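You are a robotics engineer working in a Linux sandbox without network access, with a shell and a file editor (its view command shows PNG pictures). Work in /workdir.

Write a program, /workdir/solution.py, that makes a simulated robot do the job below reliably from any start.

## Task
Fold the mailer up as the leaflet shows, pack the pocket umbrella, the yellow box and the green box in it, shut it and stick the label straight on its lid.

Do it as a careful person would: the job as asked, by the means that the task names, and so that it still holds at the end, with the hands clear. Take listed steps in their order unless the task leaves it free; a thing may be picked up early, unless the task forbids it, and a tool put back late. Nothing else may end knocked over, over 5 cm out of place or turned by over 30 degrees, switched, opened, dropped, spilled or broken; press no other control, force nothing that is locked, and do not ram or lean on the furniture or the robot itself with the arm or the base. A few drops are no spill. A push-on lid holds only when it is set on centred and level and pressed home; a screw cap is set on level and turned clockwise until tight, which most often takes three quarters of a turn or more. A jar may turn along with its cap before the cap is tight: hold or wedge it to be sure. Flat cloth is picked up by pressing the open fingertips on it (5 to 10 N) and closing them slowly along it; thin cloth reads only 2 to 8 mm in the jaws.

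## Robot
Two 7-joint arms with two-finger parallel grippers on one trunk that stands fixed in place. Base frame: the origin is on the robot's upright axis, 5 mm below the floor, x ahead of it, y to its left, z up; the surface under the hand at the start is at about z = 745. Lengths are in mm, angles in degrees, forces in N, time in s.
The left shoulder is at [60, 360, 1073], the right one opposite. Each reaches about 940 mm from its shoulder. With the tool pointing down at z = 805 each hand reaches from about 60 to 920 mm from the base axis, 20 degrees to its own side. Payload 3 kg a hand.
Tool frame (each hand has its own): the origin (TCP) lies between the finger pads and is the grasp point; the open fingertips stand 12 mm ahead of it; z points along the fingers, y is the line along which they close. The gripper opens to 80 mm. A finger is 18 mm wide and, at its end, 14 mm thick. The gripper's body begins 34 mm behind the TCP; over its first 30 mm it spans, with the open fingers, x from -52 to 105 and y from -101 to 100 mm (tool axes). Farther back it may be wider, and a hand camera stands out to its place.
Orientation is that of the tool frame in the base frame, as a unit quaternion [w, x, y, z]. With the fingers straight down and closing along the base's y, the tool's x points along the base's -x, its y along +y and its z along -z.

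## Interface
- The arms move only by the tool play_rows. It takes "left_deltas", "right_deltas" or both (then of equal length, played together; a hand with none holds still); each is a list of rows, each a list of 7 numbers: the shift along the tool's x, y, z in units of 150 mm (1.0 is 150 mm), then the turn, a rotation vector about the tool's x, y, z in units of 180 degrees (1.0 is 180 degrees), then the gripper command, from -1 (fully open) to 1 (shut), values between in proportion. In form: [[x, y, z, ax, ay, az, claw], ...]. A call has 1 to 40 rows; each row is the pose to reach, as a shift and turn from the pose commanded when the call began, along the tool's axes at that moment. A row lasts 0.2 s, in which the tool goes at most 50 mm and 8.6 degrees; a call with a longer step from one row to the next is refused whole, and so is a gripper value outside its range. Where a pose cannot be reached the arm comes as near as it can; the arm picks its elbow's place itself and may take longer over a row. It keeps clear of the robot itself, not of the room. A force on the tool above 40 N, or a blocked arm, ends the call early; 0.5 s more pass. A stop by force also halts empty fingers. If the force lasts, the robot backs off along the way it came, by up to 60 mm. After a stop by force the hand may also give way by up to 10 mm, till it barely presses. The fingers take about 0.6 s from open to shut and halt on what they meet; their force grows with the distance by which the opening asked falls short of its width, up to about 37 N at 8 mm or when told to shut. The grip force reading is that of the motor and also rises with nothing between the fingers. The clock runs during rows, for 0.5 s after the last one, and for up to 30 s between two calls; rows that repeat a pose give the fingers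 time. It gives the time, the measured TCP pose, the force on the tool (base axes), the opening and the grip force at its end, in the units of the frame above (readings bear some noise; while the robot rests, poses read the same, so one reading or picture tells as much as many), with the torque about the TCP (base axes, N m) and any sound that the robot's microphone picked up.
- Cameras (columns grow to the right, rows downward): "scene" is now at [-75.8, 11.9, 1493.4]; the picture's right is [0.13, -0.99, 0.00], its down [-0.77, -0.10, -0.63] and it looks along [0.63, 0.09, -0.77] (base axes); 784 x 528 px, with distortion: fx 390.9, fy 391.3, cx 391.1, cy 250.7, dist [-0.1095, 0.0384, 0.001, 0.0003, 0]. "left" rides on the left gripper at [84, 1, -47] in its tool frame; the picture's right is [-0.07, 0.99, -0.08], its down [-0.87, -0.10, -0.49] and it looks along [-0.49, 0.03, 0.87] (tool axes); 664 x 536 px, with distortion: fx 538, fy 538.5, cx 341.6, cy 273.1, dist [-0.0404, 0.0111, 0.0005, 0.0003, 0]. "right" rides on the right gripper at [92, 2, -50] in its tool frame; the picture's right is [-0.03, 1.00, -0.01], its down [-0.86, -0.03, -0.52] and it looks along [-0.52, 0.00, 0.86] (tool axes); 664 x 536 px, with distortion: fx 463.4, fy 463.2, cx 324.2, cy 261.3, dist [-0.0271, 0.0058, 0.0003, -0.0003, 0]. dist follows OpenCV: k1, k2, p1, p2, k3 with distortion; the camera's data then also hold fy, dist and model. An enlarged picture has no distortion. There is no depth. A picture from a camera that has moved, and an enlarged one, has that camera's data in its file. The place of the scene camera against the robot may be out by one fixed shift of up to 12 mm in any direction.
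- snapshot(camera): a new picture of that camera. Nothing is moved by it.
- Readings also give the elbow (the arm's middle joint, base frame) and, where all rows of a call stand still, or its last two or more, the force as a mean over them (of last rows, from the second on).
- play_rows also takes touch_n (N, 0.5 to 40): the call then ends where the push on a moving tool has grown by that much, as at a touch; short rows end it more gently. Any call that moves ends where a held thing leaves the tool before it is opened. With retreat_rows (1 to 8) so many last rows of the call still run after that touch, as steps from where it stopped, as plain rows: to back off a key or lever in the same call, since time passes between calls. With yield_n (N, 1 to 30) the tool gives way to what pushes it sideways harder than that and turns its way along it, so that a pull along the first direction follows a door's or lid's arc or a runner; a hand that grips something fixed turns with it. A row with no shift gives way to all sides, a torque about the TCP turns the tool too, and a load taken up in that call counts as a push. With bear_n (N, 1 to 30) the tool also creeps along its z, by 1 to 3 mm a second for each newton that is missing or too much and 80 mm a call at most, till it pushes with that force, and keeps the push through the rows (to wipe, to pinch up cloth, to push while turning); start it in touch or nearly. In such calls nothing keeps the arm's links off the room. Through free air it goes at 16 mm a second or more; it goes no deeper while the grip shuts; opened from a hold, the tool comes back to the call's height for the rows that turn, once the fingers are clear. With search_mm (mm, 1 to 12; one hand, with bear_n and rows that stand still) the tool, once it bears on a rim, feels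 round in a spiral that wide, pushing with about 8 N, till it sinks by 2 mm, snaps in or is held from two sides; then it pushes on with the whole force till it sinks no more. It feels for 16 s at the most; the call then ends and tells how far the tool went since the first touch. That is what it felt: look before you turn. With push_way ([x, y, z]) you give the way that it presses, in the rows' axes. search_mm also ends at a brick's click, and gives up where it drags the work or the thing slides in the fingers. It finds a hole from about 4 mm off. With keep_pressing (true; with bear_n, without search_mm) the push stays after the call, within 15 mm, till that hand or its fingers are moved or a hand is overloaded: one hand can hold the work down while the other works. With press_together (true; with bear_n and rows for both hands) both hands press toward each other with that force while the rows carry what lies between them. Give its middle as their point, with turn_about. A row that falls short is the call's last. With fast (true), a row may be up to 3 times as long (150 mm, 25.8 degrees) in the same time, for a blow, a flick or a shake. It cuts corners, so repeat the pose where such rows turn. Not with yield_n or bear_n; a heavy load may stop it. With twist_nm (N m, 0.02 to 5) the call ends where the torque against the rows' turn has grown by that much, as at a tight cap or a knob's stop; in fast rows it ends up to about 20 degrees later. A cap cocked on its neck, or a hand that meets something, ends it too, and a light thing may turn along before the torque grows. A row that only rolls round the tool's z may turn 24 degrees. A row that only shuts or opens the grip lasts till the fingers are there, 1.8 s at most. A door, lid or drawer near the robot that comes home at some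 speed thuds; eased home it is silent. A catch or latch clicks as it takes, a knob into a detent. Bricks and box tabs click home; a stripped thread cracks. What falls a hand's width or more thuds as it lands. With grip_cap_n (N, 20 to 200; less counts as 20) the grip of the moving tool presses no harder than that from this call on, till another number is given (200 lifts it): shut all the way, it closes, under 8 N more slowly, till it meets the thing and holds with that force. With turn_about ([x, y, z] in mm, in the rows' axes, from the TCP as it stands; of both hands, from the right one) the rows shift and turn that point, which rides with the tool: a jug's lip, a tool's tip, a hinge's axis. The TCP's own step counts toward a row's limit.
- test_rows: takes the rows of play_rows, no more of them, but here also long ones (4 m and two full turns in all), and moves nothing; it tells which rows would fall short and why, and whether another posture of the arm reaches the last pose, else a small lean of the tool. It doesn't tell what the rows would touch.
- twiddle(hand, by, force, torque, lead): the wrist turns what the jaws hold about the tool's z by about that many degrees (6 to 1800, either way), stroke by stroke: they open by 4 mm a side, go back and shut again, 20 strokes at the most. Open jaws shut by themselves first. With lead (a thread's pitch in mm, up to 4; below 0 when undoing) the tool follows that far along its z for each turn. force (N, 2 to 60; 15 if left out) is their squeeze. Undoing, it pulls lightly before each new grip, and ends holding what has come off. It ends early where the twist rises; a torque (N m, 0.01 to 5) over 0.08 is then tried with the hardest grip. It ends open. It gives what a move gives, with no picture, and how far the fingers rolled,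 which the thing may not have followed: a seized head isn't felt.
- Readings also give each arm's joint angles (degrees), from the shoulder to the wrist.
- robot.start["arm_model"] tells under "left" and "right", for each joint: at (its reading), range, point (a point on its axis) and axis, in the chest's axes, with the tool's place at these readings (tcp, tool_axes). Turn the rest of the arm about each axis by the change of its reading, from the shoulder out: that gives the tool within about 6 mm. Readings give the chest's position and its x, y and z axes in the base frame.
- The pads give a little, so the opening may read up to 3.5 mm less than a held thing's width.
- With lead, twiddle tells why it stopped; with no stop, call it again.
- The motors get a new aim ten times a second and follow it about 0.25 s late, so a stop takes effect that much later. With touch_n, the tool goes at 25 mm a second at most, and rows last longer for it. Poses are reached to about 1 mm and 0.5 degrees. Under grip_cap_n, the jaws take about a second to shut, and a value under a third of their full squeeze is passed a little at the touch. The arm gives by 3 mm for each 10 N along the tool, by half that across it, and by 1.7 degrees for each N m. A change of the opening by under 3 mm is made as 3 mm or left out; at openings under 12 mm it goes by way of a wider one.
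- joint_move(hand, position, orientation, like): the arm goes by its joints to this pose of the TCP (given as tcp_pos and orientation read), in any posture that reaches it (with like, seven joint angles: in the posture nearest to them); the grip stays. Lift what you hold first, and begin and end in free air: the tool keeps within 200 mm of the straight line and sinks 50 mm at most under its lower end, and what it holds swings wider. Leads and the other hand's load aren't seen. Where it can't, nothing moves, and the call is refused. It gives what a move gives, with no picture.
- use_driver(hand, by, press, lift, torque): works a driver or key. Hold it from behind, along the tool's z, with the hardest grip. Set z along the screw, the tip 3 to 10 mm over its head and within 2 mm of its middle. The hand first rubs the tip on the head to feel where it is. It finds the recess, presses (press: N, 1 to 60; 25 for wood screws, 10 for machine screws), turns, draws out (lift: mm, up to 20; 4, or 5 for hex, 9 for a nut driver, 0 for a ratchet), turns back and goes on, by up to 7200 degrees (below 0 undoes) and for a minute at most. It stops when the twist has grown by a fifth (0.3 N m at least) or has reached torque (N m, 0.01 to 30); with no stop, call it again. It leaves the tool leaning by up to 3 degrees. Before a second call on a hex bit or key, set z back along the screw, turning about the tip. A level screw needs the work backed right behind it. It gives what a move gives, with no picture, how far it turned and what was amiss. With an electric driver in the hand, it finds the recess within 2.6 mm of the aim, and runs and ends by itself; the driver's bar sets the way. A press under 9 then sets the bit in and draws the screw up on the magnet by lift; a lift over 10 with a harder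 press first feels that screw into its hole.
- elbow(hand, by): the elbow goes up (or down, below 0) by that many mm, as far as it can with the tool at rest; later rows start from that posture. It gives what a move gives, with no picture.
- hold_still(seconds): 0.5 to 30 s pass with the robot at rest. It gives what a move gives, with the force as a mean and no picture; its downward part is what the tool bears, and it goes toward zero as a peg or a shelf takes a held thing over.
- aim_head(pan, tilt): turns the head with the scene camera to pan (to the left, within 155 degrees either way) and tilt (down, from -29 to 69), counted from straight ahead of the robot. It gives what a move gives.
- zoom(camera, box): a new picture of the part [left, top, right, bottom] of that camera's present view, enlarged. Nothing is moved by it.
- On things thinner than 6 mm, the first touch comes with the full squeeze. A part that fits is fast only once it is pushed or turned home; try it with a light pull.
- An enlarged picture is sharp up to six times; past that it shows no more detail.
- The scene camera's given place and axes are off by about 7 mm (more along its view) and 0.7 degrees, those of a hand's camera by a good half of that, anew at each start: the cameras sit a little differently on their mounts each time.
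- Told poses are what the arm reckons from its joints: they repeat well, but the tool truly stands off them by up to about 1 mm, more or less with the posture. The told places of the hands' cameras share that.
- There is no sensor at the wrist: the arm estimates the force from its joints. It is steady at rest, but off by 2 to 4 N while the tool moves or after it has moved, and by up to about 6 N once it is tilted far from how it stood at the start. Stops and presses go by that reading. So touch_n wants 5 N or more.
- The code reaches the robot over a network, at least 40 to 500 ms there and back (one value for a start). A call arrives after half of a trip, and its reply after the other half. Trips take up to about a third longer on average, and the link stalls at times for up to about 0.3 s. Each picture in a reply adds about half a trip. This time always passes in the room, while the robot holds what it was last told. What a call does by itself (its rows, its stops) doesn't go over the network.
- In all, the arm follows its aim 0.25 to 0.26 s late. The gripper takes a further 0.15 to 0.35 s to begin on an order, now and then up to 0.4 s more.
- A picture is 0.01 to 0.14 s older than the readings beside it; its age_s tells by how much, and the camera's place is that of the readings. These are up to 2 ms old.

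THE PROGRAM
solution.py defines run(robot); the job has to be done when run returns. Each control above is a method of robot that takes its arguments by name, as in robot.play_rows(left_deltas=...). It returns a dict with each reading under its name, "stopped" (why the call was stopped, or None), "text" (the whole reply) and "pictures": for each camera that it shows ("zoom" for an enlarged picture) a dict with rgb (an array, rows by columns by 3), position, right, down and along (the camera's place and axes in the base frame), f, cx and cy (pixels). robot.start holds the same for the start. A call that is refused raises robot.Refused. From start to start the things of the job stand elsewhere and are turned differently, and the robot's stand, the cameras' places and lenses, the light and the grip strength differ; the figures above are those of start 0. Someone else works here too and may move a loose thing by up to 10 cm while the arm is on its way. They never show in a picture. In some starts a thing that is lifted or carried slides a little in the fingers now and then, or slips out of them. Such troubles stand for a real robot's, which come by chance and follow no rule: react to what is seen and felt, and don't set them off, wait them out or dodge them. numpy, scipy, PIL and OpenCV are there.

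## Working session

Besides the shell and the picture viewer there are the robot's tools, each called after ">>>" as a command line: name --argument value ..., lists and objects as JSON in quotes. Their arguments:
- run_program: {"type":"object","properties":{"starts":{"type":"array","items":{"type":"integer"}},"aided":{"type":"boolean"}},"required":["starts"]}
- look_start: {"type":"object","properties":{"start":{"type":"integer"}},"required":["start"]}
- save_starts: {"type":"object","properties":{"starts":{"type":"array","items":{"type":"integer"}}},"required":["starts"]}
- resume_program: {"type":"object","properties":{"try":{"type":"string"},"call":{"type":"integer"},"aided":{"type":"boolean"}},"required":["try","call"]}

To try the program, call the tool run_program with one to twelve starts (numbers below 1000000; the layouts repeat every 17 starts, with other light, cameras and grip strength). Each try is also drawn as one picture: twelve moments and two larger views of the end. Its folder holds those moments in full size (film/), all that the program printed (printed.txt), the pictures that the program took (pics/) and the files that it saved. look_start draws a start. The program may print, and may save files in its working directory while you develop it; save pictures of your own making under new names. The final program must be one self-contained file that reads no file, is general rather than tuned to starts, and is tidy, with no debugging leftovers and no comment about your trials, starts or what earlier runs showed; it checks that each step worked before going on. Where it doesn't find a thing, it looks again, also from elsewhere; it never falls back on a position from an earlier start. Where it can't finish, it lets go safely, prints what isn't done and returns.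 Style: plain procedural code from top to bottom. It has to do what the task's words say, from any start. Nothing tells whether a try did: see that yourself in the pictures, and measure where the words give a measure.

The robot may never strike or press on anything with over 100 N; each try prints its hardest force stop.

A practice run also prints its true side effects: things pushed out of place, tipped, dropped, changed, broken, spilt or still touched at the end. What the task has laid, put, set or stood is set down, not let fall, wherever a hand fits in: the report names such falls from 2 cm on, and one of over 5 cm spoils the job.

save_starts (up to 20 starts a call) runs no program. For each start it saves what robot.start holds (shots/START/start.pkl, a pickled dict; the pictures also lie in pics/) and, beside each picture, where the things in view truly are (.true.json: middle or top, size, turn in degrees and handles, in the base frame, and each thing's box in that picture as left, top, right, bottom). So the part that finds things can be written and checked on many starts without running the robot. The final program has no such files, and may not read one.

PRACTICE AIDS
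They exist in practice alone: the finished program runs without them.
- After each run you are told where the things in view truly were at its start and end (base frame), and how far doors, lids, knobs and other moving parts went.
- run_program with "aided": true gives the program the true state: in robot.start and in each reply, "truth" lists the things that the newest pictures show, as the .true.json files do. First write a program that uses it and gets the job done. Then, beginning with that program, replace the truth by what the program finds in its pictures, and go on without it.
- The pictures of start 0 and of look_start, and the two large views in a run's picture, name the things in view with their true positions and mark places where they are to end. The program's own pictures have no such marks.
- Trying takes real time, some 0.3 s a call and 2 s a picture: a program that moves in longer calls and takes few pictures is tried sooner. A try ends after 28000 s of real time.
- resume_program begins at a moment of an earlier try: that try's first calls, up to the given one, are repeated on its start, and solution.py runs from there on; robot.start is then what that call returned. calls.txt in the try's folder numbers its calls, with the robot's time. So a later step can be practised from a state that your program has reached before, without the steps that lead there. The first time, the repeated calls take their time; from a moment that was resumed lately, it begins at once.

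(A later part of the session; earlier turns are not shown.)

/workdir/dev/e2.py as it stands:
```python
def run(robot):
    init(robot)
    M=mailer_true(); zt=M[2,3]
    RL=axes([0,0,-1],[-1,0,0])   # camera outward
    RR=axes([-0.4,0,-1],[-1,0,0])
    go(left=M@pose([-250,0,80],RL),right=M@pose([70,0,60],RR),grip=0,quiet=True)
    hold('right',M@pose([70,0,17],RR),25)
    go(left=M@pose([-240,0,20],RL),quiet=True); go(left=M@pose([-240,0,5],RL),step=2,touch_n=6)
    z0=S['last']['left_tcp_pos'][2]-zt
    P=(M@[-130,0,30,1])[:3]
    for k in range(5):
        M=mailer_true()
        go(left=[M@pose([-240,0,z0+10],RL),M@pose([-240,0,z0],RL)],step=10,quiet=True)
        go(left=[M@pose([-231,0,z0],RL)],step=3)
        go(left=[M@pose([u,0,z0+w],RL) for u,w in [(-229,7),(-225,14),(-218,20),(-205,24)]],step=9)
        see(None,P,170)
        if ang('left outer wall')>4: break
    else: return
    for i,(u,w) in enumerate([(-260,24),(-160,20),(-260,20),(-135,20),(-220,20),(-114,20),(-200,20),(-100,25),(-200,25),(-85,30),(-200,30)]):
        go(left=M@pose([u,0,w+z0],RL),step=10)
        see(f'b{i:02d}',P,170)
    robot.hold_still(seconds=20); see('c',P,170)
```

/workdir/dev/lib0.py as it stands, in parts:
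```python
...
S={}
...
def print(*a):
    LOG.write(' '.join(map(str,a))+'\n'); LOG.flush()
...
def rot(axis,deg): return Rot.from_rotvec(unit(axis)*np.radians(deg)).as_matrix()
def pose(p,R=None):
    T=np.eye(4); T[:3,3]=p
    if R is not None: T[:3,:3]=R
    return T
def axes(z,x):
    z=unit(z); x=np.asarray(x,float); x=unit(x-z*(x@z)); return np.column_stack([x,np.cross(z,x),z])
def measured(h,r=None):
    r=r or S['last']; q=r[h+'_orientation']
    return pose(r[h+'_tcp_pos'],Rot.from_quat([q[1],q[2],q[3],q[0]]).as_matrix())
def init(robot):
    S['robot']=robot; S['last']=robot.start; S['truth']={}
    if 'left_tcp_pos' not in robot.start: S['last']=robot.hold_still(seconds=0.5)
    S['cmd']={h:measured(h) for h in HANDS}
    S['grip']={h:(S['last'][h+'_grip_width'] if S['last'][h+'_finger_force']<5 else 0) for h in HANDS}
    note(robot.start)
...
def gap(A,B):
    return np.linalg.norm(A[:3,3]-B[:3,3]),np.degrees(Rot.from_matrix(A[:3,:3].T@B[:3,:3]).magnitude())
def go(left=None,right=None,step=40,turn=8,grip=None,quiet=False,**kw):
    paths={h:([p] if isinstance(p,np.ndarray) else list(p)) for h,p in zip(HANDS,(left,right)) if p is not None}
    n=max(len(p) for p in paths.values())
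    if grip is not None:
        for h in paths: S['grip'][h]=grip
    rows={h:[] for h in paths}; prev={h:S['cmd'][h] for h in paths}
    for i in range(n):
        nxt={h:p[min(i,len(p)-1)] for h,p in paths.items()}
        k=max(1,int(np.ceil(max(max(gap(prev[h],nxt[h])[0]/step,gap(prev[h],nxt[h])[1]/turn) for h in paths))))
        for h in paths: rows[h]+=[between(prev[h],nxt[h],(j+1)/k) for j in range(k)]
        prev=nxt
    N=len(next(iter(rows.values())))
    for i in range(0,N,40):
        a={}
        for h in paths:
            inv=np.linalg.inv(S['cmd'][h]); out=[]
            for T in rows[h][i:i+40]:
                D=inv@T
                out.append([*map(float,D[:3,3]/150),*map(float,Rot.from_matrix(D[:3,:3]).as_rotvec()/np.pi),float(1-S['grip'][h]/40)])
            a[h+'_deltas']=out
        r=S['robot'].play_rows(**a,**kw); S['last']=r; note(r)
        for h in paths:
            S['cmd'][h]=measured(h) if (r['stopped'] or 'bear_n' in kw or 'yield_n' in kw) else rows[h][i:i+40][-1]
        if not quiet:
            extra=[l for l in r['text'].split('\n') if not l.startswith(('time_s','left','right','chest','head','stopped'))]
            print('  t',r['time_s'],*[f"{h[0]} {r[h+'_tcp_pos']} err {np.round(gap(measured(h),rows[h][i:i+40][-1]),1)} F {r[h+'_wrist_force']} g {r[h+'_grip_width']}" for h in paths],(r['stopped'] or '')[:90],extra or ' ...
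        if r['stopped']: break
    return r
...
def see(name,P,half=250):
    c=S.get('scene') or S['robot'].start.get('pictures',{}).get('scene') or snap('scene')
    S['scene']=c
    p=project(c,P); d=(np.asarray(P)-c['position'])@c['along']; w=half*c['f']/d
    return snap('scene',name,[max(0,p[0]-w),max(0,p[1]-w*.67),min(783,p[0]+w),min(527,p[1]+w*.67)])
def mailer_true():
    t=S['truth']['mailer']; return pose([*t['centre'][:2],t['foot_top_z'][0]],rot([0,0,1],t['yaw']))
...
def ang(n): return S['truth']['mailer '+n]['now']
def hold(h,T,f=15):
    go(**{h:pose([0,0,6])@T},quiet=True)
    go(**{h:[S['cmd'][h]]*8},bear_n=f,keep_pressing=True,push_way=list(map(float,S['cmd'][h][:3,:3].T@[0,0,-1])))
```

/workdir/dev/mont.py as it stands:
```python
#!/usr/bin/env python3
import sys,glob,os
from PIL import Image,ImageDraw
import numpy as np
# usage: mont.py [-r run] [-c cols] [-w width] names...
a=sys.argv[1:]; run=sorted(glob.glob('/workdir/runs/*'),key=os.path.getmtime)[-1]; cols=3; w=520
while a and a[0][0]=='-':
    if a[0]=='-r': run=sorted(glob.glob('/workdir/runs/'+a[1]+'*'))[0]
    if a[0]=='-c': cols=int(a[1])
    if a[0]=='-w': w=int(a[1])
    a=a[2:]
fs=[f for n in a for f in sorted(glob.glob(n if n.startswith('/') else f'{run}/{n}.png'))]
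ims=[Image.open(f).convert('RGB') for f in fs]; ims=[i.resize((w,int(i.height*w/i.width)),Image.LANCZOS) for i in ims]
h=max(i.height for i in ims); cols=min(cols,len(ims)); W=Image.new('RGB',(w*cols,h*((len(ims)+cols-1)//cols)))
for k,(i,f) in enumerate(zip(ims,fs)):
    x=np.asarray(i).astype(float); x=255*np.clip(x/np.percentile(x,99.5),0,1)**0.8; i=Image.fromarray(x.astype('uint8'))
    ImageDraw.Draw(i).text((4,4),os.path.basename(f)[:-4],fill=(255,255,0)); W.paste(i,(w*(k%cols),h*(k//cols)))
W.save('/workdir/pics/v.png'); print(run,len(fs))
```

>>> run_program --starts '[14]' --aided true

```text
start 14: the program ran to its end; ended at 36 s after 25 calls; force stops 2, the hardest at 40 N; side effects: none; picture: runs/008_start14/film.png
truly, at the start (base frame, mm): mailer middle [429.0, -67.0, 748.0], turned -90.0 degrees; pocket umbrella middle [711.0, 260.0, 760.0], turned 83.0 degrees; mailer inside top [433.0, -67.0, 750.0], turned -90.0 degrees; yellow box middle [376.0, -401.0, 758.0], turned 104.0 degrees; green box middle [483.0, 343.0, 759.0], turned 50.0 degrees; label middle [503.0, -400.0, 822.0], turned -118.0 degrees; mailer right back ear middle [519.0, -194.0, 748.0], turned to 0.0 degrees (shut 90.0, open 0.0); label feeder middle [537.0, -418.0, 784.0], turned -118.0 degrees; mailer right inner wall middle [430.0, -264.0, 748.0], turned to 0.0 degrees (shut 90.0, open 0.0); mailer right wall top middle [430.0, -232.0, 748.0], turned to 0.0 degrees (shut 90.0, open 0.0); mailer right lid wing middle [610.0, -180.0, 748.0], turned to 0.0 degrees (shut 90.0, open 0.0); mailer right outer wall middle [430.0, -200.0, 748.0], turned to 0.0 degrees (shut 90.0, open 0.0); mailer back wall middle [520.0, -67.0, 748.0], turned to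 -0.0 degrees (shut 90.0, open 0.0); mailer right front ear middle [340.0, -195.0, 748.0], turned to -0.0 degrees (shut 90.0, open 0.0); mailer lid middle [609.0, -66.0, 748.0], turned to -0.0 degrees (shut 90.0, open 0.0); mailer left back ear middle [518.0, 60.0, 748.0], turned to 0.0 degrees (shut 90.0, open 0.0)
truly, at the end (base frame, mm): mailer middle [431.0, -83.0, 748.0], turned -88.0 degrees; pocket umbrella middle [711.0, 260.0, 760.0], turned 83.0 degrees; mailer inside top [435.0, -83.0, 750.0], turned -88.0 degrees; yellow box middle [376.0, -401.0, 758.0], turned 104.0 degrees; green box middle [483.0, 343.0, 759.0], turned 50.0 degrees; label middle [503.0, -400.0, 822.0], turned -118.0 degrees; mailer left inner wall middle [426.0, 113.0, 749.0], turned to -0.0 degrees (shut 90.0, open 0.0); mailer left wall top middle [427.0, 82.0, 748.0], turned to 0.0 degrees (shut 90.0, open 0.0); mailer right outer wall middle [435.0, -216.0, 748.0], turned to 0.0 degrees (shut 90.0, open 0.0); mailer left outer wall middle [428.0, 49.0, 748.0], turned to 0.2 degrees (shut 90.0, open 0.0); mailer front wall middle [341.0, -86.0, 748.0], turned to 0.0 degrees (shut 90.0, open 0.0); mailer back wall middle [522.0, -81.0, 748.0], turned to -0.0 degrees (shut 90.0, open 0.0); mailer right wall top middle [436.0, -248.0, 748.0], turned to 0.0 degrees (shut 90.0, open 0.0); mailer right front ear middle [346.0, -213.0, 748.0], turned to 0.0 degrees (shut 90.0, open 0.0); mailer right back ear middle [524.0, -208.0, 748.0], turned to 0.0 degrees (shut 90.0, open 0.0); mailer left back ear middle [517.0, 46.0, 748.0], turned to 0.0 degrees (shut 90.0, open 0.0)
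truly, parts that move: mailer right back ear turns from 90 (shut) to 0 (open) degrees: 0 at the start, 0 to 0 on the way, 0 at the end; mailer right inner wall turns from 90 (shut) to 0 (open) degrees: 0 at the start, 0 to 0 on the way, -0 at the end; mailer right wall top turns from 90 (shut) to 0 (open) degrees: 0 at the start, 0 to 0 on the way, 0 at the end; mailer right lid wing turns from 90 (shut) to 0 (open) degrees: 0 at the start, 0 to 0 on the way, 0 at the end; mailer right outer wall turns from 90 (shut) to 0 (open) degrees: 0 at the start, 0 to 0 on the way, 0 at the end; mailer back wall turns from 90 (shut) to 0 (open) degrees: -0 at the start, -0 to -0 on the way, -0 at the end; mailer right front ear turns from 90 (shut) to 0 (open) degrees: -0 at the start, -0 to -0 on the way, 0 at the end; mailer lid turns from 90 (shut) to 0 (open) degrees: -0 at the start, -0 to -0 on the way, -0 at the end
```

```bash
cd /workdir/dev; ./lg
```

```text
/workdir/runs/008_start14
  t 5.3 r [429.2, -137.1, 764.5] err [5.5 0.2] F [-0.6, -0.8, -1.2] g 0.2 stopped in row 3 (right hand): the force on the tool passed its limit at 40 N (the reading ['stops so far: 1, the hardest at 40 N']
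  t 8.4 l [428.5, 172.8, 758.9] err [6.9 0.3] F [1.0, -0.1, 0.2] g 0.0 stopped in row 6 (left hand): the force on the tool changed by as much as was asked; the c ['stops so far: 1, the hardest at 40 N']
  t 11.2 l [429.1, 164.3, 759.2] err [0.4 0.3] F [1.2, 1.5, -1.4] g 0.0  ['stops so far: 1, the hardest at 40 N']
  t 13.1 l [429.2, 138.6, 783.1] err [0.7 0.3] F [1.2, 1.2, -1.9] g 0.0  ['stops so far: 1, the hardest at 40 N']
  pic None {} [([429.0, -70.0, 748.0], -90.0, 0)]
  t 16.6 l [429.4, 161.6, 758.9] err [0.7 0.3] F [0.9, 1.0, -1.5] g 0.0  ['stops so far: 1, the hardest at 40 N']
  t 18.5 l [429.5, 135.3, 782.7] err [0.6 0.3] F [0.1, 0.9, -1.3] g 0.0  ['stops so far: 1, the hardest at 40 N']
  pic None {} [([430.0, -73.0, 748.0], -89.0, 0)]
  t 22.5 l [426.2, 157.8, 758.9] err [0.3 0.3] F [0.2, -1.0, 0.6] g 0.0  ['stops so far: 2, the hardest at 40 N']
  t 24.4 l [427.0, 131.6, 783.3] err [0.8 0.3] F [0.4, -0.4, -0.2] g 0.0  ['stops so far: 2, the hardest at 40 N']
  pic None {} [([430.0, -76.0, 748.0], -89.0, 0)]
  t 27.9 l [425.8, 154.9, 758.8] err [0.2 0.3] F [0.2, 0.9, -1.7] g 0.0  ['stops so far: 2, the hardest at 40 N']
  t 29.9 l [425.9, 128.4, 783.3] err [0.9 0.3] F [1.6, 0.0, -1.0] g 0.0  ['stops so far: 2, the hardest at 40 N']
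  pic None {} [([431.0, -80.0, 748.0], -89.0, 0)]
  t 33.4 l [426.8, 150.7, 759.0] err [0.3 0.2] F [1.1, -0.2, -1.1] g 0.0  ['stops so far: 2, the hardest at 40 N']
  t 35.3 l [427.3, 124.8, 783.4] err [0.5 0.3] F [0.9, 0.8, -1.6] g 0.0  ['stops so far: 2, the hardest at 40 N']
  pic None {} [([431.0, -83.0, 748.0], -88.0, 0)]
```

```bash
cd /workdir/dev; python3 - <<'E'
s=open('lib0.py').read()
s=s[:s.index('def hold(')]+'''def touch(h,T,d=6):
    go(**{h:pose([0,0,d])@T},quiet=True)
    go(**{h:pose([0,0,-d])@T},step=1.5,touch_n=6,quiet=True)
    return measured(h)
def press(h,mm): go(**{h:pose([0,0,-mm])@S['cmd'][h]},step=2)
'''
s=s.replace("'head','stopped')","'head','stop')")
open('lib0.py','w').write(s)
s=open('e2.py').read()
s=s.replace("    hold('right',M@pose([70,0,17],RR),25)\n","").replace("    P=(M@","    touch('right',M@pose([70,0,17],RR)); press('right',8)\n    P=(M@")
s=s.replace("go(left=[M@pose([-240,0,z0+10],RL),M@pose([-240,0,z0],RL)],step=10,quiet=True)","go(left=[M@pose([-240,0,z0+w],RL) for w in (10,4,2,1,.3)],step=10,quiet=True)").replace("[-231,0,z0]","[-231,0,z0+.3]")
open('e2.py','w').write(s)
E
cat lib0.py e2.py > ../solution.py
```

```text
(no output)
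```

>>> run_program --starts '[14]' --aided true

```text
start 14: the program ran to its end; ended at 41 s after 26 calls; force stops 1, the hardest at 40 N; side effects: um box is still touched; picture: runs/009_start14/film.png
truly, at the start (base frame, mm): mailer middle [429.0, -67.0, 748.0], turned -90.0 degrees; pocket umbrella middle [711.0, 260.0, 760.0], turned 83.0 degrees; mailer inside top [433.0, -67.0, 750.0], turned -90.0 degrees; yellow box middle [376.0, -401.0, 758.0], turned 104.0 degrees; green box middle [483.0, 343.0, 759.0], turned 50.0 degrees; label middle [503.0, -400.0, 822.0], turned -118.0 degrees; mailer right back ear middle [519.0, -194.0, 748.0], turned to 0.0 degrees (shut 90.0, open 0.0); label feeder middle [537.0, -418.0, 784.0], turned -118.0 degrees; mailer right inner wall middle [430.0, -264.0, 748.0], turned to 0.0 degrees (shut 90.0, open 0.0); mailer right wall top middle [430.0, -232.0, 748.0], turned to 0.0 degrees (shut 90.0, open 0.0); mailer right lid wing middle [610.0, -180.0, 748.0], turned to 0.0 degrees (shut 90.0, open 0.0); mailer right outer wall middle [430.0, -200.0, 748.0], turned to 0.0 degrees (shut 90.0, open 0.0); mailer back wall middle [520.0, -67.0, 748.0], turned to -0.0 degrees (shut 90.0, open 0.0); mailer right front ear middle [340.0, -195.0, 748.0], turned to -0.0 degrees (shut 90.0, open 0.0); mailer lid middle [609.0, -66.0, 748.0], turned to -0.0 degrees (shut 90.0, open 0.0); mailer left back ear middle [518.0, 60.0, 748.0], turned to 0.0 degrees (shut 90.0, open 0.0)
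truly, at the end (base frame, mm): mailer middle [431.0, -82.0, 748.0], turned -88.0 degrees; pocket umbrella middle [711.0, 260.0, 760.0], turned 83.0 degrees; mailer inside top [435.0, -82.0, 750.0], turned -88.0 degrees; yellow box middle [376.0, -401.0, 758.0], turned 104.0 degrees; green box middle [483.0, 343.0, 759.0], turned 50.0 degrees; label middle [503.0, -400.0, 822.0], turned -118.0 degrees; mailer left inner wall middle [426.0, 114.0, 750.0], turned to 0.1 degrees (shut 90.0, open 0.0); mailer left wall top middle [427.0, 82.0, 749.0], turned to 0.2 degrees (shut 90.0, open 0.0); mailer right outer wall middle [435.0, -215.0, 748.0], turned to 0.0 degrees (shut 90.0, open 0.0); mailer left outer wall middle [428.0, 50.0, 749.0], turned to 0.7 degrees (shut 90.0, open 0.0); mailer front wall middle [341.0, -85.0, 748.0], turned to 0.0 degrees (shut 90.0, open 0.0); mailer right wall top middle [436.0, -247.0, 748.0], turned to -0.0 degrees (shut 90.0, open 0.0); mailer back wall middle [522.0, -80.0, 748.0], turned to -0.0 degrees (shut 90.0, open 0.0); mailer right front ear middle [346.0, -212.0, 748.0], turned to 0.0 degrees (shut 90.0, open 0.0); mailer right back ear middle [524.0, -207.0, 748.0], turned to 0.0 degrees (shut 90.0, open 0.0); mailer left back ear middle [517.0, 47.0, 748.0], turned to 0.0 degrees (shut 90.0, open 0.0)
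truly, parts that move: mailer right back ear turns from 90 (shut) to 0 (open) degrees: 0 at the start, 0 to 0 on the way, 0 at the end; mailer right inner wall turns from 90 (shut) to 0 (open) degrees: 0 at the start, 0 to 0 on the way, -0 at the end; mailer right wall top turns from 90 (shut) to 0 (open) degrees: 0 at the start, 0 to 0 on the way, -0 at the end; mailer right lid wing turns from 90 (shut) to 0 (open) degrees: 0 at the start, 0 to 0 on the way, 0 at the end; mailer right outer wall turns from 90 (shut) to 0 (open) degrees: 0 at the start, 0 to 0 on the way, 0 at the end; mailer back wall turns from 90 (shut) to 0 (open) degrees: -0 at the start, -0 to -0 on the way, -0 at the end; mailer right front ear turns from 90 (shut) to 0 (open) degrees: -0 at the start, -0 to -0 on the way, 0 at the end; mailer lid turns from 90 (shut) to 0 (open) degrees: -0 at the start, -0 to -0 on the way, -0 at the end
```

```bash
cd /workdir/dev; ./lg
```

```text
/workdir/runs/009_start14
  t 6.4 l [428.8, 172.8, 758.7] err [6.7 0.3] F [0.2, 0.5, 1.0] g 0.0 stopped in row 7 (left hand): the force on the tool changed by as much as was asked; the c 
  t 11.0 r [428.7, -137.5, 764.1] err [7.6 0.1] F [-5.3, -1.5, 22.4] g 0.0  
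  t 14.4 l [429.9, 166.1, 759.5] err [2.3 0.3] F [0.0, 0.3, -0.8] g 0.0 stopped in row 3 (right hand): the force on the tool passed its limit at 40 N (the reading 
  t 16.4 l [429.2, 138.2, 782.8] err [0.3 0.3] F [1.2, 0.8, -1.5] g 0.0  
  pic None {} [([430.0, -68.0, 748.0], -90.0, 0)]
  t 20.5 l [430.4, 163.6, 759.0] err [0.7 0.3] F [0.0, 1.6, -1.4] g 0.0  
  t 22.4 l [430.4, 137.0, 782.6] err [0.4 0.3] F [-0.1, -1.0, 0.7] g 0.0  
  pic None {'left outer wall': 0.9} [([430.0, -72.0, 748.0], -89.0, 0)]
  t 26.5 l [426.8, 159.3, 759.0] err [0.9 0.2] F [0.7, 1.7, -1.1] g 0.0  
  t 28.5 l [426.3, 133.4, 782.5] err [0.5 0.2] F [0.4, 0.7, -2.2] g 0.0  
  pic None {'left outer wall': 0.9} [([430.0, -75.0, 748.0], -89.0, 0)]
  t 32.6 l [426.3, 156.4, 759.0] err [0.5 0.2] F [1.1, 2.5, -0.4] g 0.0  
  t 34.5 l [427.1, 129.8, 782.9] err [0.7 0.2] F [0.8, -1.2, -1.3] g 0.0  
  pic None {'left outer wall': 0.9} [([431.0, -79.0, 748.0], -89.0, 0)]
  t 38.6 l [427.2, 152.0, 758.9] err [0.3 0.2] F [0.6, 1.5, -2.3] g 0.0  
  t 40.6 l [427.4, 126.6, 783.0] err [0.7 0.2] F [0.6, 0.4, -2.4] g 0.0  
  pic None {'left outer wall': 0.7} [([431.0, -82.0, 748.0], -88.0, 0)]
```

```bash
cd /workdir/dev; sed -i "s/press('right',8)/press('right',5)/" e2.py; cat lib0.py e2.py > ../solution.py
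```

```text
(no output)
```

>>> run_program --starts '[14]' --aided true

```text
start 14: the program ran to its end; ended at 40 s after 26 calls; force stops 1, the hardest at 62 N; side effects: um box is still touched; picture: runs/010_start14/film.png
truly, at the start (base frame, mm): mailer middle [429.0, -67.0, 748.0], turned -90.0 degrees; pocket umbrella middle [711.0, 260.0, 760.0], turned 83.0 degrees; mailer inside top [433.0, -67.0, 750.0], turned -90.0 degrees; yellow box middle [376.0, -401.0, 758.0], turned 104.0 degrees; green box middle [483.0, 343.0, 759.0], turned 50.0 degrees; label middle [503.0, -400.0, 822.0], turned -118.0 degrees; mailer right back ear middle [519.0, -194.0, 748.0], turned to 0.0 degrees (shut 90.0, open 0.0); label feeder middle [537.0, -418.0, 784.0], turned -118.0 degrees; mailer right inner wall middle [430.0, -264.0, 748.0], turned to 0.0 degrees (shut 90.0, open 0.0); mailer right wall top middle [430.0, -232.0, 748.0], turned to 0.0 degrees (shut 90.0, open 0.0); mailer right lid wing middle [610.0, -180.0, 748.0], turned to 0.0 degrees (shut 90.0, open 0.0); mailer right outer wall middle [430.0, -200.0, 748.0], turned to 0.0 degrees (shut 90.0, open 0.0); mailer back wall middle [520.0, -67.0, 748.0], turned to -0.0 degrees (shut 90.0, open 0.0); mailer right front ear middle [340.0, -195.0, 748.0], turned to -0.0 degrees (shut 90.0, open 0.0); mailer lid middle [609.0, -66.0, 748.0], turned to -0.0 degrees (shut 90.0, open 0.0); mailer left back ear middle [518.0, 60.0, 748.0], turned to 0.0 degrees (shut 90.0, open 0.0)
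truly, at the end (base frame, mm): mailer middle [432.0, -100.0, 748.0], turned -89.0 degrees; pocket umbrella middle [711.0, 260.0, 760.0], turned 83.0 degrees; mailer inside top [436.0, -100.0, 750.0], turned -89.0 degrees; yellow box middle [376.0, -401.0, 758.0], turned 104.0 degrees; green box middle [483.0, 343.0, 759.0], turned 50.0 degrees; label middle [503.0, -400.0, 822.0], turned -118.0 degrees; mailer left inner wall middle [427.0, 97.0, 749.0], turned to -0.1 degrees (shut 90.0, open 0.0); mailer left wall top middle [428.0, 65.0, 749.0], turned to -0.2 degrees (shut 90.0, open 0.0); mailer left outer wall middle [429.0, 32.0, 748.0], turned to 0.4 degrees (shut 90.0, open 0.0); mailer right outer wall middle [435.0, -232.0, 748.0], turned to 0.3 degrees (shut 90.0, open 0.0); mailer front wall middle [341.0, -102.0, 748.0], turned to 0.2 degrees (shut 90.0, open 0.0); mailer back wall middle [522.0, -98.0, 748.0], turned to -0.0 degrees (shut 90.0, open 0.0); mailer right front ear middle [345.0, -229.0, 748.0], turned to 0.2 degrees (shut 90.0, open 0.0); mailer left back ear middle [518.0, 29.0, 748.0], turned to 0.1 degrees (shut 90.0, open 0.0); mailer left front ear middle [339.0, 25.0, 748.0], turned to 0.2 degrees (shut 90.0, open 0.0); mailer right wall top middle [436.0, -265.0, 749.0], turned to -0.0 degrees (shut 90.0, open 0.0)
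truly, parts that move: mailer right back ear turns from 90 (shut) to 0 (open) degrees: 0 at the start, 0 to 0.2 on the way, 0.2 at the end; mailer right inner wall turns from 90 (shut) to 0 (open) degrees: 0 at the start, 0 to 0 on the way, 0 at the end; mailer right wall top turns from 90 (shut) to 0 (open) degrees: 0 at the start, 0 to 0 on the way, -0 at the end; mailer right lid wing turns from 90 (shut) to 0 (open) degrees: 0 at the start, 0 to 0 on the way, 0 at the end; mailer right outer wall turns from 90 (shut) to 0 (open) degrees: 0 at the start, 0 to 0.3 on the way, 0.3 at the end; mailer back wall turns from 90 (shut) to 0 (open) degrees: -0 at the start, -0 to -0 on the way, -0 at the end; mailer right front ear turns from 90 (shut) to 0 (open) degrees: -0 at the start, -0 to 0.2 on the way, 0.2 at the end; mailer lid turns from 90 (shut) to 0 (open) degrees: -0 at the start, -0 to -0 on the way, -0 at the end
```

```bash
cd /workdir/dev; ./lg
```

```text
/workdir/runs/010_start14
  t 6.4 l [428.8, 172.8, 758.7] err [6.7 0.3] F [0.2, 0.5, 1.0] g 0.0 stopped in row 7 (left hand): the force on the tool changed by as much as was asked; the c 
  t 10.8 r [428.7, -137.5, 764.2] err [4.7 0.1] F [-3.6, -1.7, 12.9] g 0.0  
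  t 14.1 l [429.5, 166.0, 759.2] err [2.1 0.4] F [-0.1, 6.1, -1.3] g 0.0  
  t 16.1 l [429.3, 137.8, 783.3] err [0.7 0.3] F [0.8, 0.4, -2.7] g 0.0  
  pic None {'left inner wall': 1.0, 'left wall top': 1.0} [([429.0, -69.0, 748.0], -90.0, 0)]
  t 20.2 l [429.6, 164.4, 759.0] err [2.5 0.4] F [0.1, 6.8, -0.8] g 0.0  
  t 22.1 l [429.3, 136.6, 782.9] err [0.7 0.3] F [-0.4, 0.0, -0.3] g 0.0  
  pic None {} [([430.0, -77.0, 748.0], -90.0, 0)]
  t 26.2 l [429.8, 156.7, 759.0] err [2.7 0.4] F [0.7, 4.5, -0.8] g 0.0  
  t 28.2 l [430.4, 127.8, 783.2] err [0.7 0.3] F [0.5, 0.9, -2.4] g 0.0  
  pic None {'left inner wall': 1.0, 'left wall top': 1.1} [([430.0, -78.0, 748.0], -90.0, 0)]
  t 32.3 l [429.8, 155.4, 759.1] err [2.4 0.5] F [1.0, 7.2, -1.3] g 0.0  
  t 34.2 l [430.0, 139.8, 780.3] err [13.   0.6] F [-0.3, -0.7, -1.5] g 0.0 stopped in row 6 (right hand): the force on the tool passed its limit at 62 N (the reading 
  pic None {} [([431.0, -97.0, 748.0], -89.0, 0)]
  t 37.9 l [427.4, 134.1, 758.8] err [0.5 0.3] F [0.3, 0.8, -2.1] g 0.0  
  t 39.8 l [427.9, 107.8, 782.3] err [0.6 0.2] F [0.9, 1.1, -1.0] g 0.0  
  pic None {} [([432.0, -100.0, 748.0], -89.0, 0)]
```

```bash
cd /workdir/dev; cat > e3.py <<'E'
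def run(robot):
    init(robot)
    M=mailer_true(); zt=M[2,3]
    RR=axes([0,0,-1],[1,0,0])
    go(right=M@pose([85,0,60],RR),grip=80,quiet=True)
    touch('right',M@pose([85,0,15],RR)); press('right',2)
    go(right=pose([-45,0,0])@S['cmd']['right'],step=6)
    P=(M@[0,-100,30,1])[:3]
    see('a',P,150); M=mailer_true()
    go(right=M@pose([85,20,40],axes([-0.5,0,-1],[-1,0,0])@rot([0,0,1],180)),quiet=True) if 0 else None
    RR=axes([-0.35,0,-1],[1,0,0])
    go(right=M@pose([85,0,40],RR),quiet=True)
    touch('right',M@pose([85,0,17],RR)); press('right',4)
    def F(v,w,t,u=-60):
        R=axes([0,np.sin(np.radians(t)),-np.cos(np.radians(t))],[0,-1,0])
        return M@pose([u,v,w],R)@pose([8,0,-12])
    go(left=F(-140,60,30),grip=0); go(left=[F(-140,-20,30),F(-112,-20,30)],step=15)
    def A(a,r=45,t=20): 
        a=np.radians(a); return F(-61.6-r*np.cos(a)-1.5*np.sin(a),1.5+r*np.sin(a)-1.5*np.cos(a),t)
    go(left=A(0,50,30),step=5)
    last=0
    for i,a in enumerate([20,40,60,90,110,135]):
        go(left=[A(b,50 if b<30 else 45,30 if b<30 else 20) for b in np.arange(0,a+1,5)],step=10); see(f'b{i}a',P,150)
        go(left=[A(b,50 if b<30 else 45,30 if b<30 else 20) for b in np.arange(a,-6,-5)],step=10,quiet=True); see(f'b{i}b',P,150)
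    robot.hold_still(seconds=20); see('c',P,150)
E
cat lib0.py e3.py > ../solution.py
```

```text
(no output)
```

>>> run_program --starts '[14]' --aided true

```text
start 14: the program ran to its end; ended at 104 s after 39 calls; force stops 0; side effects: um box is still touched; picture: runs/011_start14/film.png
truly, at the start (base frame, mm): mailer middle [429.0, -67.0, 748.0], turned -90.0 degrees; pocket umbrella middle [711.0, 260.0, 760.0], turned 83.0 degrees; mailer inside top [433.0, -67.0, 750.0], turned -90.0 degrees; yellow box middle [376.0, -401.0, 758.0], turned 104.0 degrees; green box middle [483.0, 343.0, 759.0], turned 50.0 degrees; label middle [503.0, -400.0, 822.0], turned -118.0 degrees; mailer right back ear middle [519.0, -194.0, 748.0], turned to 0.0 degrees (shut 90.0, open 0.0); label feeder middle [537.0, -418.0, 784.0], turned -118.0 degrees; mailer right inner wall middle [430.0, -264.0, 748.0], turned to 0.0 degrees (shut 90.0, open 0.0); mailer right wall top middle [430.0, -232.0, 748.0], turned to 0.0 degrees (shut 90.0, open 0.0); mailer right lid wing middle [610.0, -180.0, 748.0], turned to 0.0 degrees (shut 90.0, open 0.0); mailer right outer wall middle [430.0, -200.0, 748.0], turned to 0.0 degrees (shut 90.0, open 0.0); mailer back wall middle [520.0, -67.0, 748.0], turned to -0.0 degrees (shut 90.0, open 0.0); mailer right front ear middle [340.0, -195.0, 748.0], turned to -0.0 degrees (shut 90.0, open 0.0); mailer lid middle [609.0, -66.0, 748.0], turned to -0.0 degrees (shut 90.0, open 0.0); mailer left back ear middle [518.0, 60.0, 748.0], turned to 0.0 degrees (shut 90.0, open 0.0)
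truly, at the end (base frame, mm): mailer middle [413.0, -66.0, 748.0], turned -91.0 degrees; pocket umbrella middle [711.0, 260.0, 760.0], turned 83.0 degrees; mailer inside top [417.0, -66.0, 750.0], turned -91.0 degrees; yellow box middle [376.0, -401.0, 758.0], turned 104.0 degrees; green box middle [483.0, 343.0, 759.0], turned 50.0 degrees; label middle [503.0, -400.0, 822.0], turned -118.0 degrees; mailer right outer wall middle [410.0, -199.0, 748.0], turned to 0.0 degrees (shut 90.0, open 0.0); mailer right wall top middle [409.0, -231.0, 748.0], turned to -0.0 degrees (shut 90.0, open 0.0); mailer front wall middle [322.0, -64.0, 748.0], turned to -0.0 degrees (shut 90.0, open 0.0); mailer left front ear middle [326.0, 63.0, 748.0], turned to 0.0 degrees (shut 90.0, open 0.0); mailer right back ear middle [499.0, -196.0, 748.0], turned to 0.0 degrees (shut 90.0, open 0.0); mailer right front ear middle [320.0, -191.0, 748.0], turned to 0.0 degrees (shut 90.0, open 0.0); mailer right inner wall middle [408.0, -263.0, 748.0], turned to -0.0 degrees (shut 90.0, open 0.0); mailer back wall middle [503.0, -68.0, 748.0], turned to -0.0 degrees (shut 90.0, open 0.0); mailer left outer wall middle [416.0, 66.0, 748.0], turned to -0.0 degrees (shut 90.0, open 0.0); mailer right lid wing middle [591.0, -184.0, 748.0], turned to 0.0 degrees (shut 90.0, open 0.0)
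truly, parts that move: mailer right back ear turns from 90 (shut) to 0 (open) degrees: 0 at the start, 0 to 0 on the way, 0 at the end; mailer right inner wall turns from 90 (shut) to 0 (open) degrees: 0 at the start, 0 to 0 on the way, -0 at the end; mailer right wall top turns from 90 (shut) to 0 (open) degrees: 0 at the start, 0 to 0 on the way, -0 at the end; mailer right lid wing turns from 90 (shut) to 0 (open) degrees: 0 at the start, 0 to 0 on the way, 0 at the end; mailer right outer wall turns from 90 (shut) to 0 (open) degrees: 0 at the start, 0 to 0 on the way, 0 at the end; mailer back wall turns from 90 (shut) to 0 (open) degrees: -0 at the start, -0 to -0 on the way, -0 at the end; mailer right front ear turns from 90 (shut) to 0 (open) degrees: -0 at the start, -0 to -0 on the way, 0 at the end; mailer lid turns from 90 (shut) to 0 (open) degrees: -0 at the start, -0 to -0 on the way, 0 at the end
```

```bash
cd /workdir/dev; ./lg; ./mont.py -c 4 -w 380 a 'b[135]*' c
```

```text
/workdir/runs/011_start14
  t 7.1 r [428.9, -152.2, 761.9] err [1.9 0.1] F [-1.1, -0.4, 4.6] g 80.0  
  t 9.4 r [384.9, -151.8, 762.0] err [2.3 0.1] F [3.5, -1.8, 3.4] g 79.8  
  pic a {} [([412.0, -67.0, 748.0], -91.0, 0)]
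  t 15.5 r [410.2, -152.0, 764.0] err [3.8 0. ] F [-2.4, -2.0, 11.7] g 80.0  
  t 20.1 l [260.6, -4.9, 813.9] err [0.9 0.3] F [0.9, 0.0, -1.8] g 0.0  
  t 22.6 l [260.6, -3.7, 749.3] err [31.8  0.2] F [1.0, -0.3, -0.1] g 0.0  
  t 24.4 l [260.3, -4.1, 769.7] err [32.6  0.2] F [0.6, -1.6, -1.3] g 0.0  
  t 26.1 l [263.4, -3.8, 787.3] err [32.3  0.2] F [1.0, -0.7, -1.1] g 0.0  
  pic b0a {} [([412.0, -66.0, 748.0], -91.0, 0)]
  pic b0b {} [([412.0, -66.0, 748.0], -91.0, 0)]
  t 32.0 l [276.5, -4.1, 800.7] err [32.1  0.1] F [1.1, 0.1, -1.4] g 0.0  
  pic b1a {} [([412.0, -66.0, 748.0], -91.0, 0)]
  pic b1b {} [([412.0, -66.0, 748.0], -91.0, 0)]
  t 39.6 l [287.8, -4.9, 811.6] err [32.6  0.3] F [0.0, 0.0, -1.2] g 0.0  
  pic b2a {} [([412.0, -66.0, 748.0], -91.0, 0)]
  pic b2b {} [([412.0, -66.0, 748.0], -91.0, 0)]
  t 49.3 l [311.0, -4.9, 818.3] err [31.8  0.2] F [-0.4, -0.1, -1.2] g 0.0  
  pic b3a {} [([412.0, -66.0, 748.0], -91.0, 0)]
  pic b3b {} [([412.0, -66.0, 748.0], -91.0, 0)]
  t 61.0 l [326.5, -5.7, 816.0] err [31.7  0.2] F [0.2, -0.8, -1.3] g 0.0  
  pic b4a {} [([412.0, -66.0, 748.0], -91.0, 0)]
  pic b4b {} [([412.0, -66.0, 748.0], -91.0, 0)]
  t 74.5 l [342.8, -5.4, 806.5] err [32.4  0.1] F [-0.1, -1.3, -1.6] g 0.0  
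  pic b5a {} [([413.0, -66.0, 748.0], -91.0, 0)]
  pic b5b {} [([413.0, -66.0, 748.0], -91.0, 0)]
  pic c {} [([413.0, -66.0, 748.0], -91.0, 0)]
/workdir/runs/011_start14 8
```

View /workdir/pics/v.png

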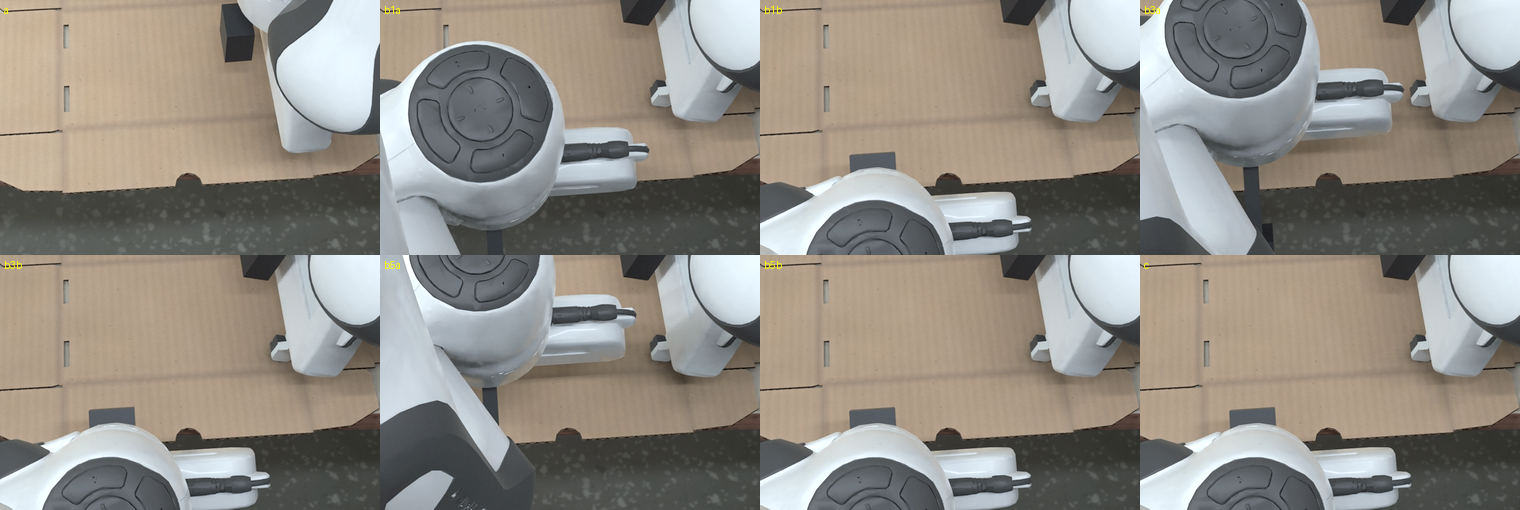

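```bash
cd /workdir/dev; python3 - <<'E'
s=open('lib0.py').read()
s=s.replace("        if not quiet:\n","        for h in paths:\n            if gap(measured(h),S['cmd'][h])[0]>3+0.4*np.linalg.norm(r[h+'_wrist_force']): print('  RESYNC',h,gap(measured(h),S['cmd'][h]),r['text'].split('\\n')[-1][:200]); S['cmd'][h]=measured(h)\n        if not quiet:\n")
open('lib0.py','w').write(s)
s=open('e3.py').read()
a=s.index("    touch('right',M@pose([85,0,15],RR))"); b=s.index("    RR=axes([-0.35")
s=s[:a]+"""    P=(M@[0,-140,30,1])[:3]
    for mm,st in((2,2),(4,2),(4,6),(6,4)):
        touch('right',M@pose([0,40,15],RR)); press('right',mm)
        go(right=pose([-25,0,0])@S['cmd']['right'],step=st)
        see(None,P,150); M=mailer_true()
    go(right=pose([0,0,20])@S['cmd']['right'],quiet=True)
"""+s[b:]
open('e3.py','w').write(s)
E
cat lib0.py e3.py > ../solution.py
```

```text
(no output)
```

>>> run_program --starts '[15]' --aided true

```text
start 15: the program ran to its end; ended at 118 s after 55 calls; force stops 0; side effects: um box is still touched; picture: runs/012_start15/film.png
truly, at the start (base frame, mm): mailer middle [533.0, 74.0, 734.0], turned -84.0 degrees; pocket umbrella middle [733.0, 348.0, 745.0], turned -75.0 degrees; mailer inside top [537.0, 74.0, 735.0], turned -84.0 degrees; yellow box middle [611.0, -193.0, 744.0], turned 61.0 degrees; green box middle [427.0, 300.0, 745.0], turned 76.0 degrees; label middle [691.0, -352.0, 807.0], turned -93.0 degrees; mailer left inner wall middle [512.0, 269.0, 734.0], turned to 0.0 degrees (shut 90.0, open 0.0); mailer left front ear middle [431.0, 191.0, 734.0], turned to -0.0 degrees (shut 90.0, open 0.0); mailer left wall top middle [515.0, 238.0, 734.0], turned to 0.0 degrees (shut 90.0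, open 0.0); mailer left outer wall middle [519.0, 206.0, 734.0], turned to 0.0 degrees (shut 90.0, open 0.0); mailer left back ear middle [608.0, 210.0, 734.0], turned to 0.0 degrees (shut 90.0, open 0.0); mailer front wall middle [443.0, 64.0, 734.0], turned to 0.0 degrees (shut 90.0, open 0.0); mailer right inner wall middle [553.0, -122.0, 734.0], turned to 0.0 degrees (shut 90.0, open 0.0); mailer back wall middle [623.0, 83.0, 734.0], turned to -0.0 degrees (shut 90.0, open 0.0); mailer right wall top middle [550.0, -90.0, 734.0], turned to 0.0 degrees (shut 90.0, open 0.0); label feeder middle [728.0, -354.0, 770.0], turned -93.0 degrees
truly, at the end (base frame, mm): mailer middle [502.0, 77.0, 734.0], turned -91.0 degrees; pocket umbrella middle [733.0, 348.0, 745.0], turned -75.0 degrees; mailer inside top [506.0, 77.0, 735.0], turned -91.0 degrees; green box middle [410.0, 305.0, 745.0], turned 74.0 degrees; label middle [691.0, -352.0, 807.0], turned -93.0 degrees; mailer right outer wall middle [500.0, -55.0, 734.0], turned to 0.5 degrees (shut 90.0, open 0.0); mailer front wall middle [412.0, 79.0, 734.0], turned to 0.2 degrees (shut 90.0, open 0.0); mailer right wall top middle [500.0, -88.0, 735.0], turned to 0.0 degrees (shut 90.0, open 0.0); mailer left front ear middle [415.0, 206.0, 734.0], turned to 0.8 degrees (shut 90.0, open 0.0); mailer right front ear middle [411.0, -49.0, 734.0], turned to 0.8 degrees (shut 90.0, open 0.0); mailer right back ear middle [589.0, -51.0, 734.0], turned to 0.8 degrees (shut 90.0, open 0.0); mailer right inner wall middle [499.0, -119.0, 735.0], turned to 0.0 degrees (shut 90.0, open 0.0); mailer back wall middle [593.0, 76.0, 734.0], turned to -0.0 degrees (shut 90.0, open 0.0); mailer left outer wall middle [504.0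, 210.0, 734.0], turned to 0.3 degrees (shut 90.0, open 0.0); mailer left wall top middle [505.0, 242.0, 734.0], turned to -0.3 degrees (shut 90.0, open 0.0); mailer right lid wing middle [681.0, -39.0, 734.0], turned to 1.2 degrees (shut 90.0, open 0.0)
truly, parts that move: mailer left inner wall turns from 90 (shut) to 0 (open) degrees: 0 at the start, 0 to 0 on the way, 0 at the end; mailer left front ear turns from 90 (shut) to 0 (open) degrees: -0 at the start, -0 to 0.8 on the way, 0.8 at the end; mailer left wall top turns from 90 (shut) to 0 (open) degrees: 0 at the start, -0.4 to 0.1 on the way, -0.3 at the end; mailer left outer wall turns from 90 (shut) to 0 (open) degrees: 0 at the start, 0 to 0.3 on the way, 0.3 at the end; mailer left back ear turns from 90 (shut) to 0 (open) degrees: 0 at the start, 0 to 0 on the way, 0 at the end; mailer front wall turns from 90 (shut) to 0 (open) degrees: 0 at the start, 0 to 11.3 on the way, 0.2 at the end; mailer right inner wall turns from 90 (shut) to 0 (open) degrees: 0 at the start, 0 to 0 on the way, 0 at the end; mailer back wall turns from 90 (shut) to 0 (open) degrees: -0 at the start, -0 to 1.7 on the way, -0 at the end
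```

```bash
cd /workdir/dev; ./lg
```

```text
/workdir/runs/012_start15
  t 7.2 r [573.2, 79.1, 747.9] err [1.9 0. ] F [-1.6, -2.3, 4.7] g 79.8  
  t 10.4 r [549.1, 78.4, 747.6] err [2.  0.2] F [1.0, 0.1, 5.4] g 80.0  
  pic None {} [([523.0, 75.0, 734.0], -84.0, 0)]
  t 14.3 r [563.3, 79.5, 747.7] err [4.  0.2] F [-1.4, -2.3, 8.1] g 80.0  
  t 17.5 r [539.8, 78.5, 748.1] err [4.9 0.2] F [2.3, -2.5, 5.6] g 80.0  
  pic None {} [([515.0, 76.0, 734.0], -85.0, 0)]
  t 21.5 r [555.6, 79.9, 747.8] err [3.9 0. ] F [-0.2, -1.1, 7.0] g 80.0  
  t 23.1 r [531.8, 79.5, 747.7] err [4.1 0.2] F [2.8, -3.3, 7.3] g 79.6  
  pic None {} [([504.0, 77.0, 734.0], -86.0, 0)]
  t 27.1 r [544.0, 80.2, 747.7] err [5.9 0.2] F [-1.1, -2.6, 12.6] g 80.0  
  t 29.1 r [521.4, 80.1, 747.9] err [6.7 0.2] F [3.6, -4.5, 14.1] g 79.6  
  pic None {} [([494.0, 78.0, 734.0], -87.0, 0)]
  t 36.5 r [499.1, -6.8, 750.0] err [3.8 0. ] F [-3.0, -1.5, 10.9] g 80.0  
  t 38.9 l [337.8, 130.3, 797.7] err [0.9 0.4] F [-2.2, -0.3, -0.5] g 0.0  
  t 41.1 l [365.2, 131.5, 718.1] err [1.  0.2] F [-2.6, -0.6, 0.1] g 0.0  
  t 42.8 l [365.6, 131.5, 737.9] err [1.  0.1] F [-4.9, 0.6, -2.3] g 0.0  
  t 44.4 l [367.6, 132.0, 755.0] err [1.6 0. ] F [-5.5, 0.8, -2.6] g 0.0  
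  pic b0a {'right outer wall': 7.0, 'front wall': 8.0, 'right back ear': 6.5, 'right front ear': 6.1, 'back wall': 1.0} [([496.0, 77.0, 747.0], -88.0, 7)]
  pic b0b {'right outer wall': 0.9, 'front wall': 5.1, 'right back ear': 1.4, 'right front ear': 1.4} [([496.0, 78.0, 734.0], -88.0, 0)]
  t 49.6 l [380.0, 133.4, 769.1] err [2.7 0.4] F [-8.9, 2.6, -3.3] g 0.0  
  pic b1a {'right outer wall': 10.0, 'front wall': 11.3, 'right front ear': 8.7, 'right back ear': 9.3, 'back wall': 1.7} [([506.0, 76.0, 752.0], -91.0, 10)]
  pic b1b {'left front ear': 0.8, 'right front ear': 0.8, 'right back ear': 0.8} [([503.0, 77.0, 734.0], -91.0, 0)]
  t 56.6 l [393.9, 132.5, 780.4] err [0.4 0.2] F [-2.1, -1.0, -0.6] g 0.0  
  pic b2a {'left front ear': 0.8, 'right front ear': 0.8, 'right back ear': 0.8} [([503.0, 77.0, 734.0], -91.0, 0)]
  pic b2b {'left front ear': 0.8, 'right front ear': 0.8, 'right back ear': 0.8} [([503.0, 77.0, 734.0], -91.0, 0)]
  t 65.5 l [416.3, 133.4, 787.5] err [0.8 0.2] F [-2.4, 0.2, 0.6] g 0.0  
  pic b3a {'left front ear': 0.8, 'right front ear': 0.8, 'right back ear': 0.8} [([502.0, 77.0, 734.0], -91.0, 0)]
  pic b3b {'left front ear': 0.8, 'right front ear': 0.8, 'right back ear': 0.8} [([502.0, 77.0, 734.0], -91.0, 0)]
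  t 76.6 l [430.9, 134.2, 784.9] err [1.  0.3] F [-3.7, 0.7, -1.2] g 0.0  
  pic b4a {'left front ear': 0.8, 'right front ear': 0.8, 'right back ear': 0.8} [([502.0, 77.0, 734.0], -91.0, 0)]
  pic b4b {'left front ear': 0.8, 'right front ear': 0.8, 'right back ear': 0.8} [([502.0, 77.0, 734.0], -91.0, 0)]
  t 89.6 l [448.3, 135.2, 774.9] err [0.5 0.3] F [-1.7, 1.5, -0.2] g 0.0  
  pic b5a {'left front ear': 0.8, 'right front ear': 0.8, 'right back ear': 0.8} [([502.0, 77.0, 734.0], -91.0, 0)]
  pic b5b {'left front ear': 0.8, 'right front ear': 0.8, 'right back ear': 0.8} [([502.0, 77.0, 734.0], -91.0, 0)]
  pic c {'left front ear': 0.8, 'right front ear': 0.8, 'right back ear': 0.8} [([502.0, 77.0, 734.0], -91.0, 0)]
```

```bash
cd /workdir/dev; grep -n . ../runs/012_start15/calls.txt | sed -n 18,26p; cat > e3.py <<'E'
def run(robot):
    init(robot)
    P=np.array([400,75,760]); see(None,P,150)
    M=mailer_true(); zt=M[2,3]
    go(right=pose([0,0,40])@S['cmd']['right'],quiet=True)
    RR=axes([0,-0.8,-1],[0,-1,0])
    go(right=M@pose([30,-20,40],RR),grip=80)
    touch('right',M@pose([30,-20,17.5],RR)); press('right',5)
    t=45; R=axes([0,np.sin(np.radians(t)),-np.cos(np.radians(t))],[0,1,0])
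    def F(v,w,u=-40): return M@pose([u,v,w],R)@pose([-9,0,-12])
    def A(a,d=10):
        b=np.radians(a); c=np.radians(max(a,90-t))
        return F(-61.6-57*np.cos(b)-1.5*np.sin(b)+d*np.cos(c),1.5+57*np.sin(b)-1.5*np.cos(b)-d*np.sin(c))
    go(left=[S['cmd']['left']@pose([0,0,0],rot([0,0,1],90)),F(-160,120),F(-140,60)],grip=0); go(left=[F(-130,-15),A(-5)],step=15)
    for i,a in enumerate([20,40,60,90,110,130]):
        go(left=[A(b) for b in np.arange(0,a+1,5)],step=10); see(f'b{i}a',P,150); print(S['last']['right_wrist_force'])
        go(left=[A(b) for b in np.arange(a,-6,-5)],step=10); see(f'b{i}b',P,150)
    robot.hold_still(seconds=20); see('c',P,150)
E
cat lib0.py e3.py > ../solution.py
```

```text
18:18 25.9 s play_rows
19:19 27.1 s play_rows
20:20 29.1 s play_rows
21:21 29.2 s zoom
22:22 30.0 s play_rows
23:23 32.0 s play_rows
24:24 33.5 s play_rows
25:25 35.4 s play_rows
26:26 36.5 s play_rows
```

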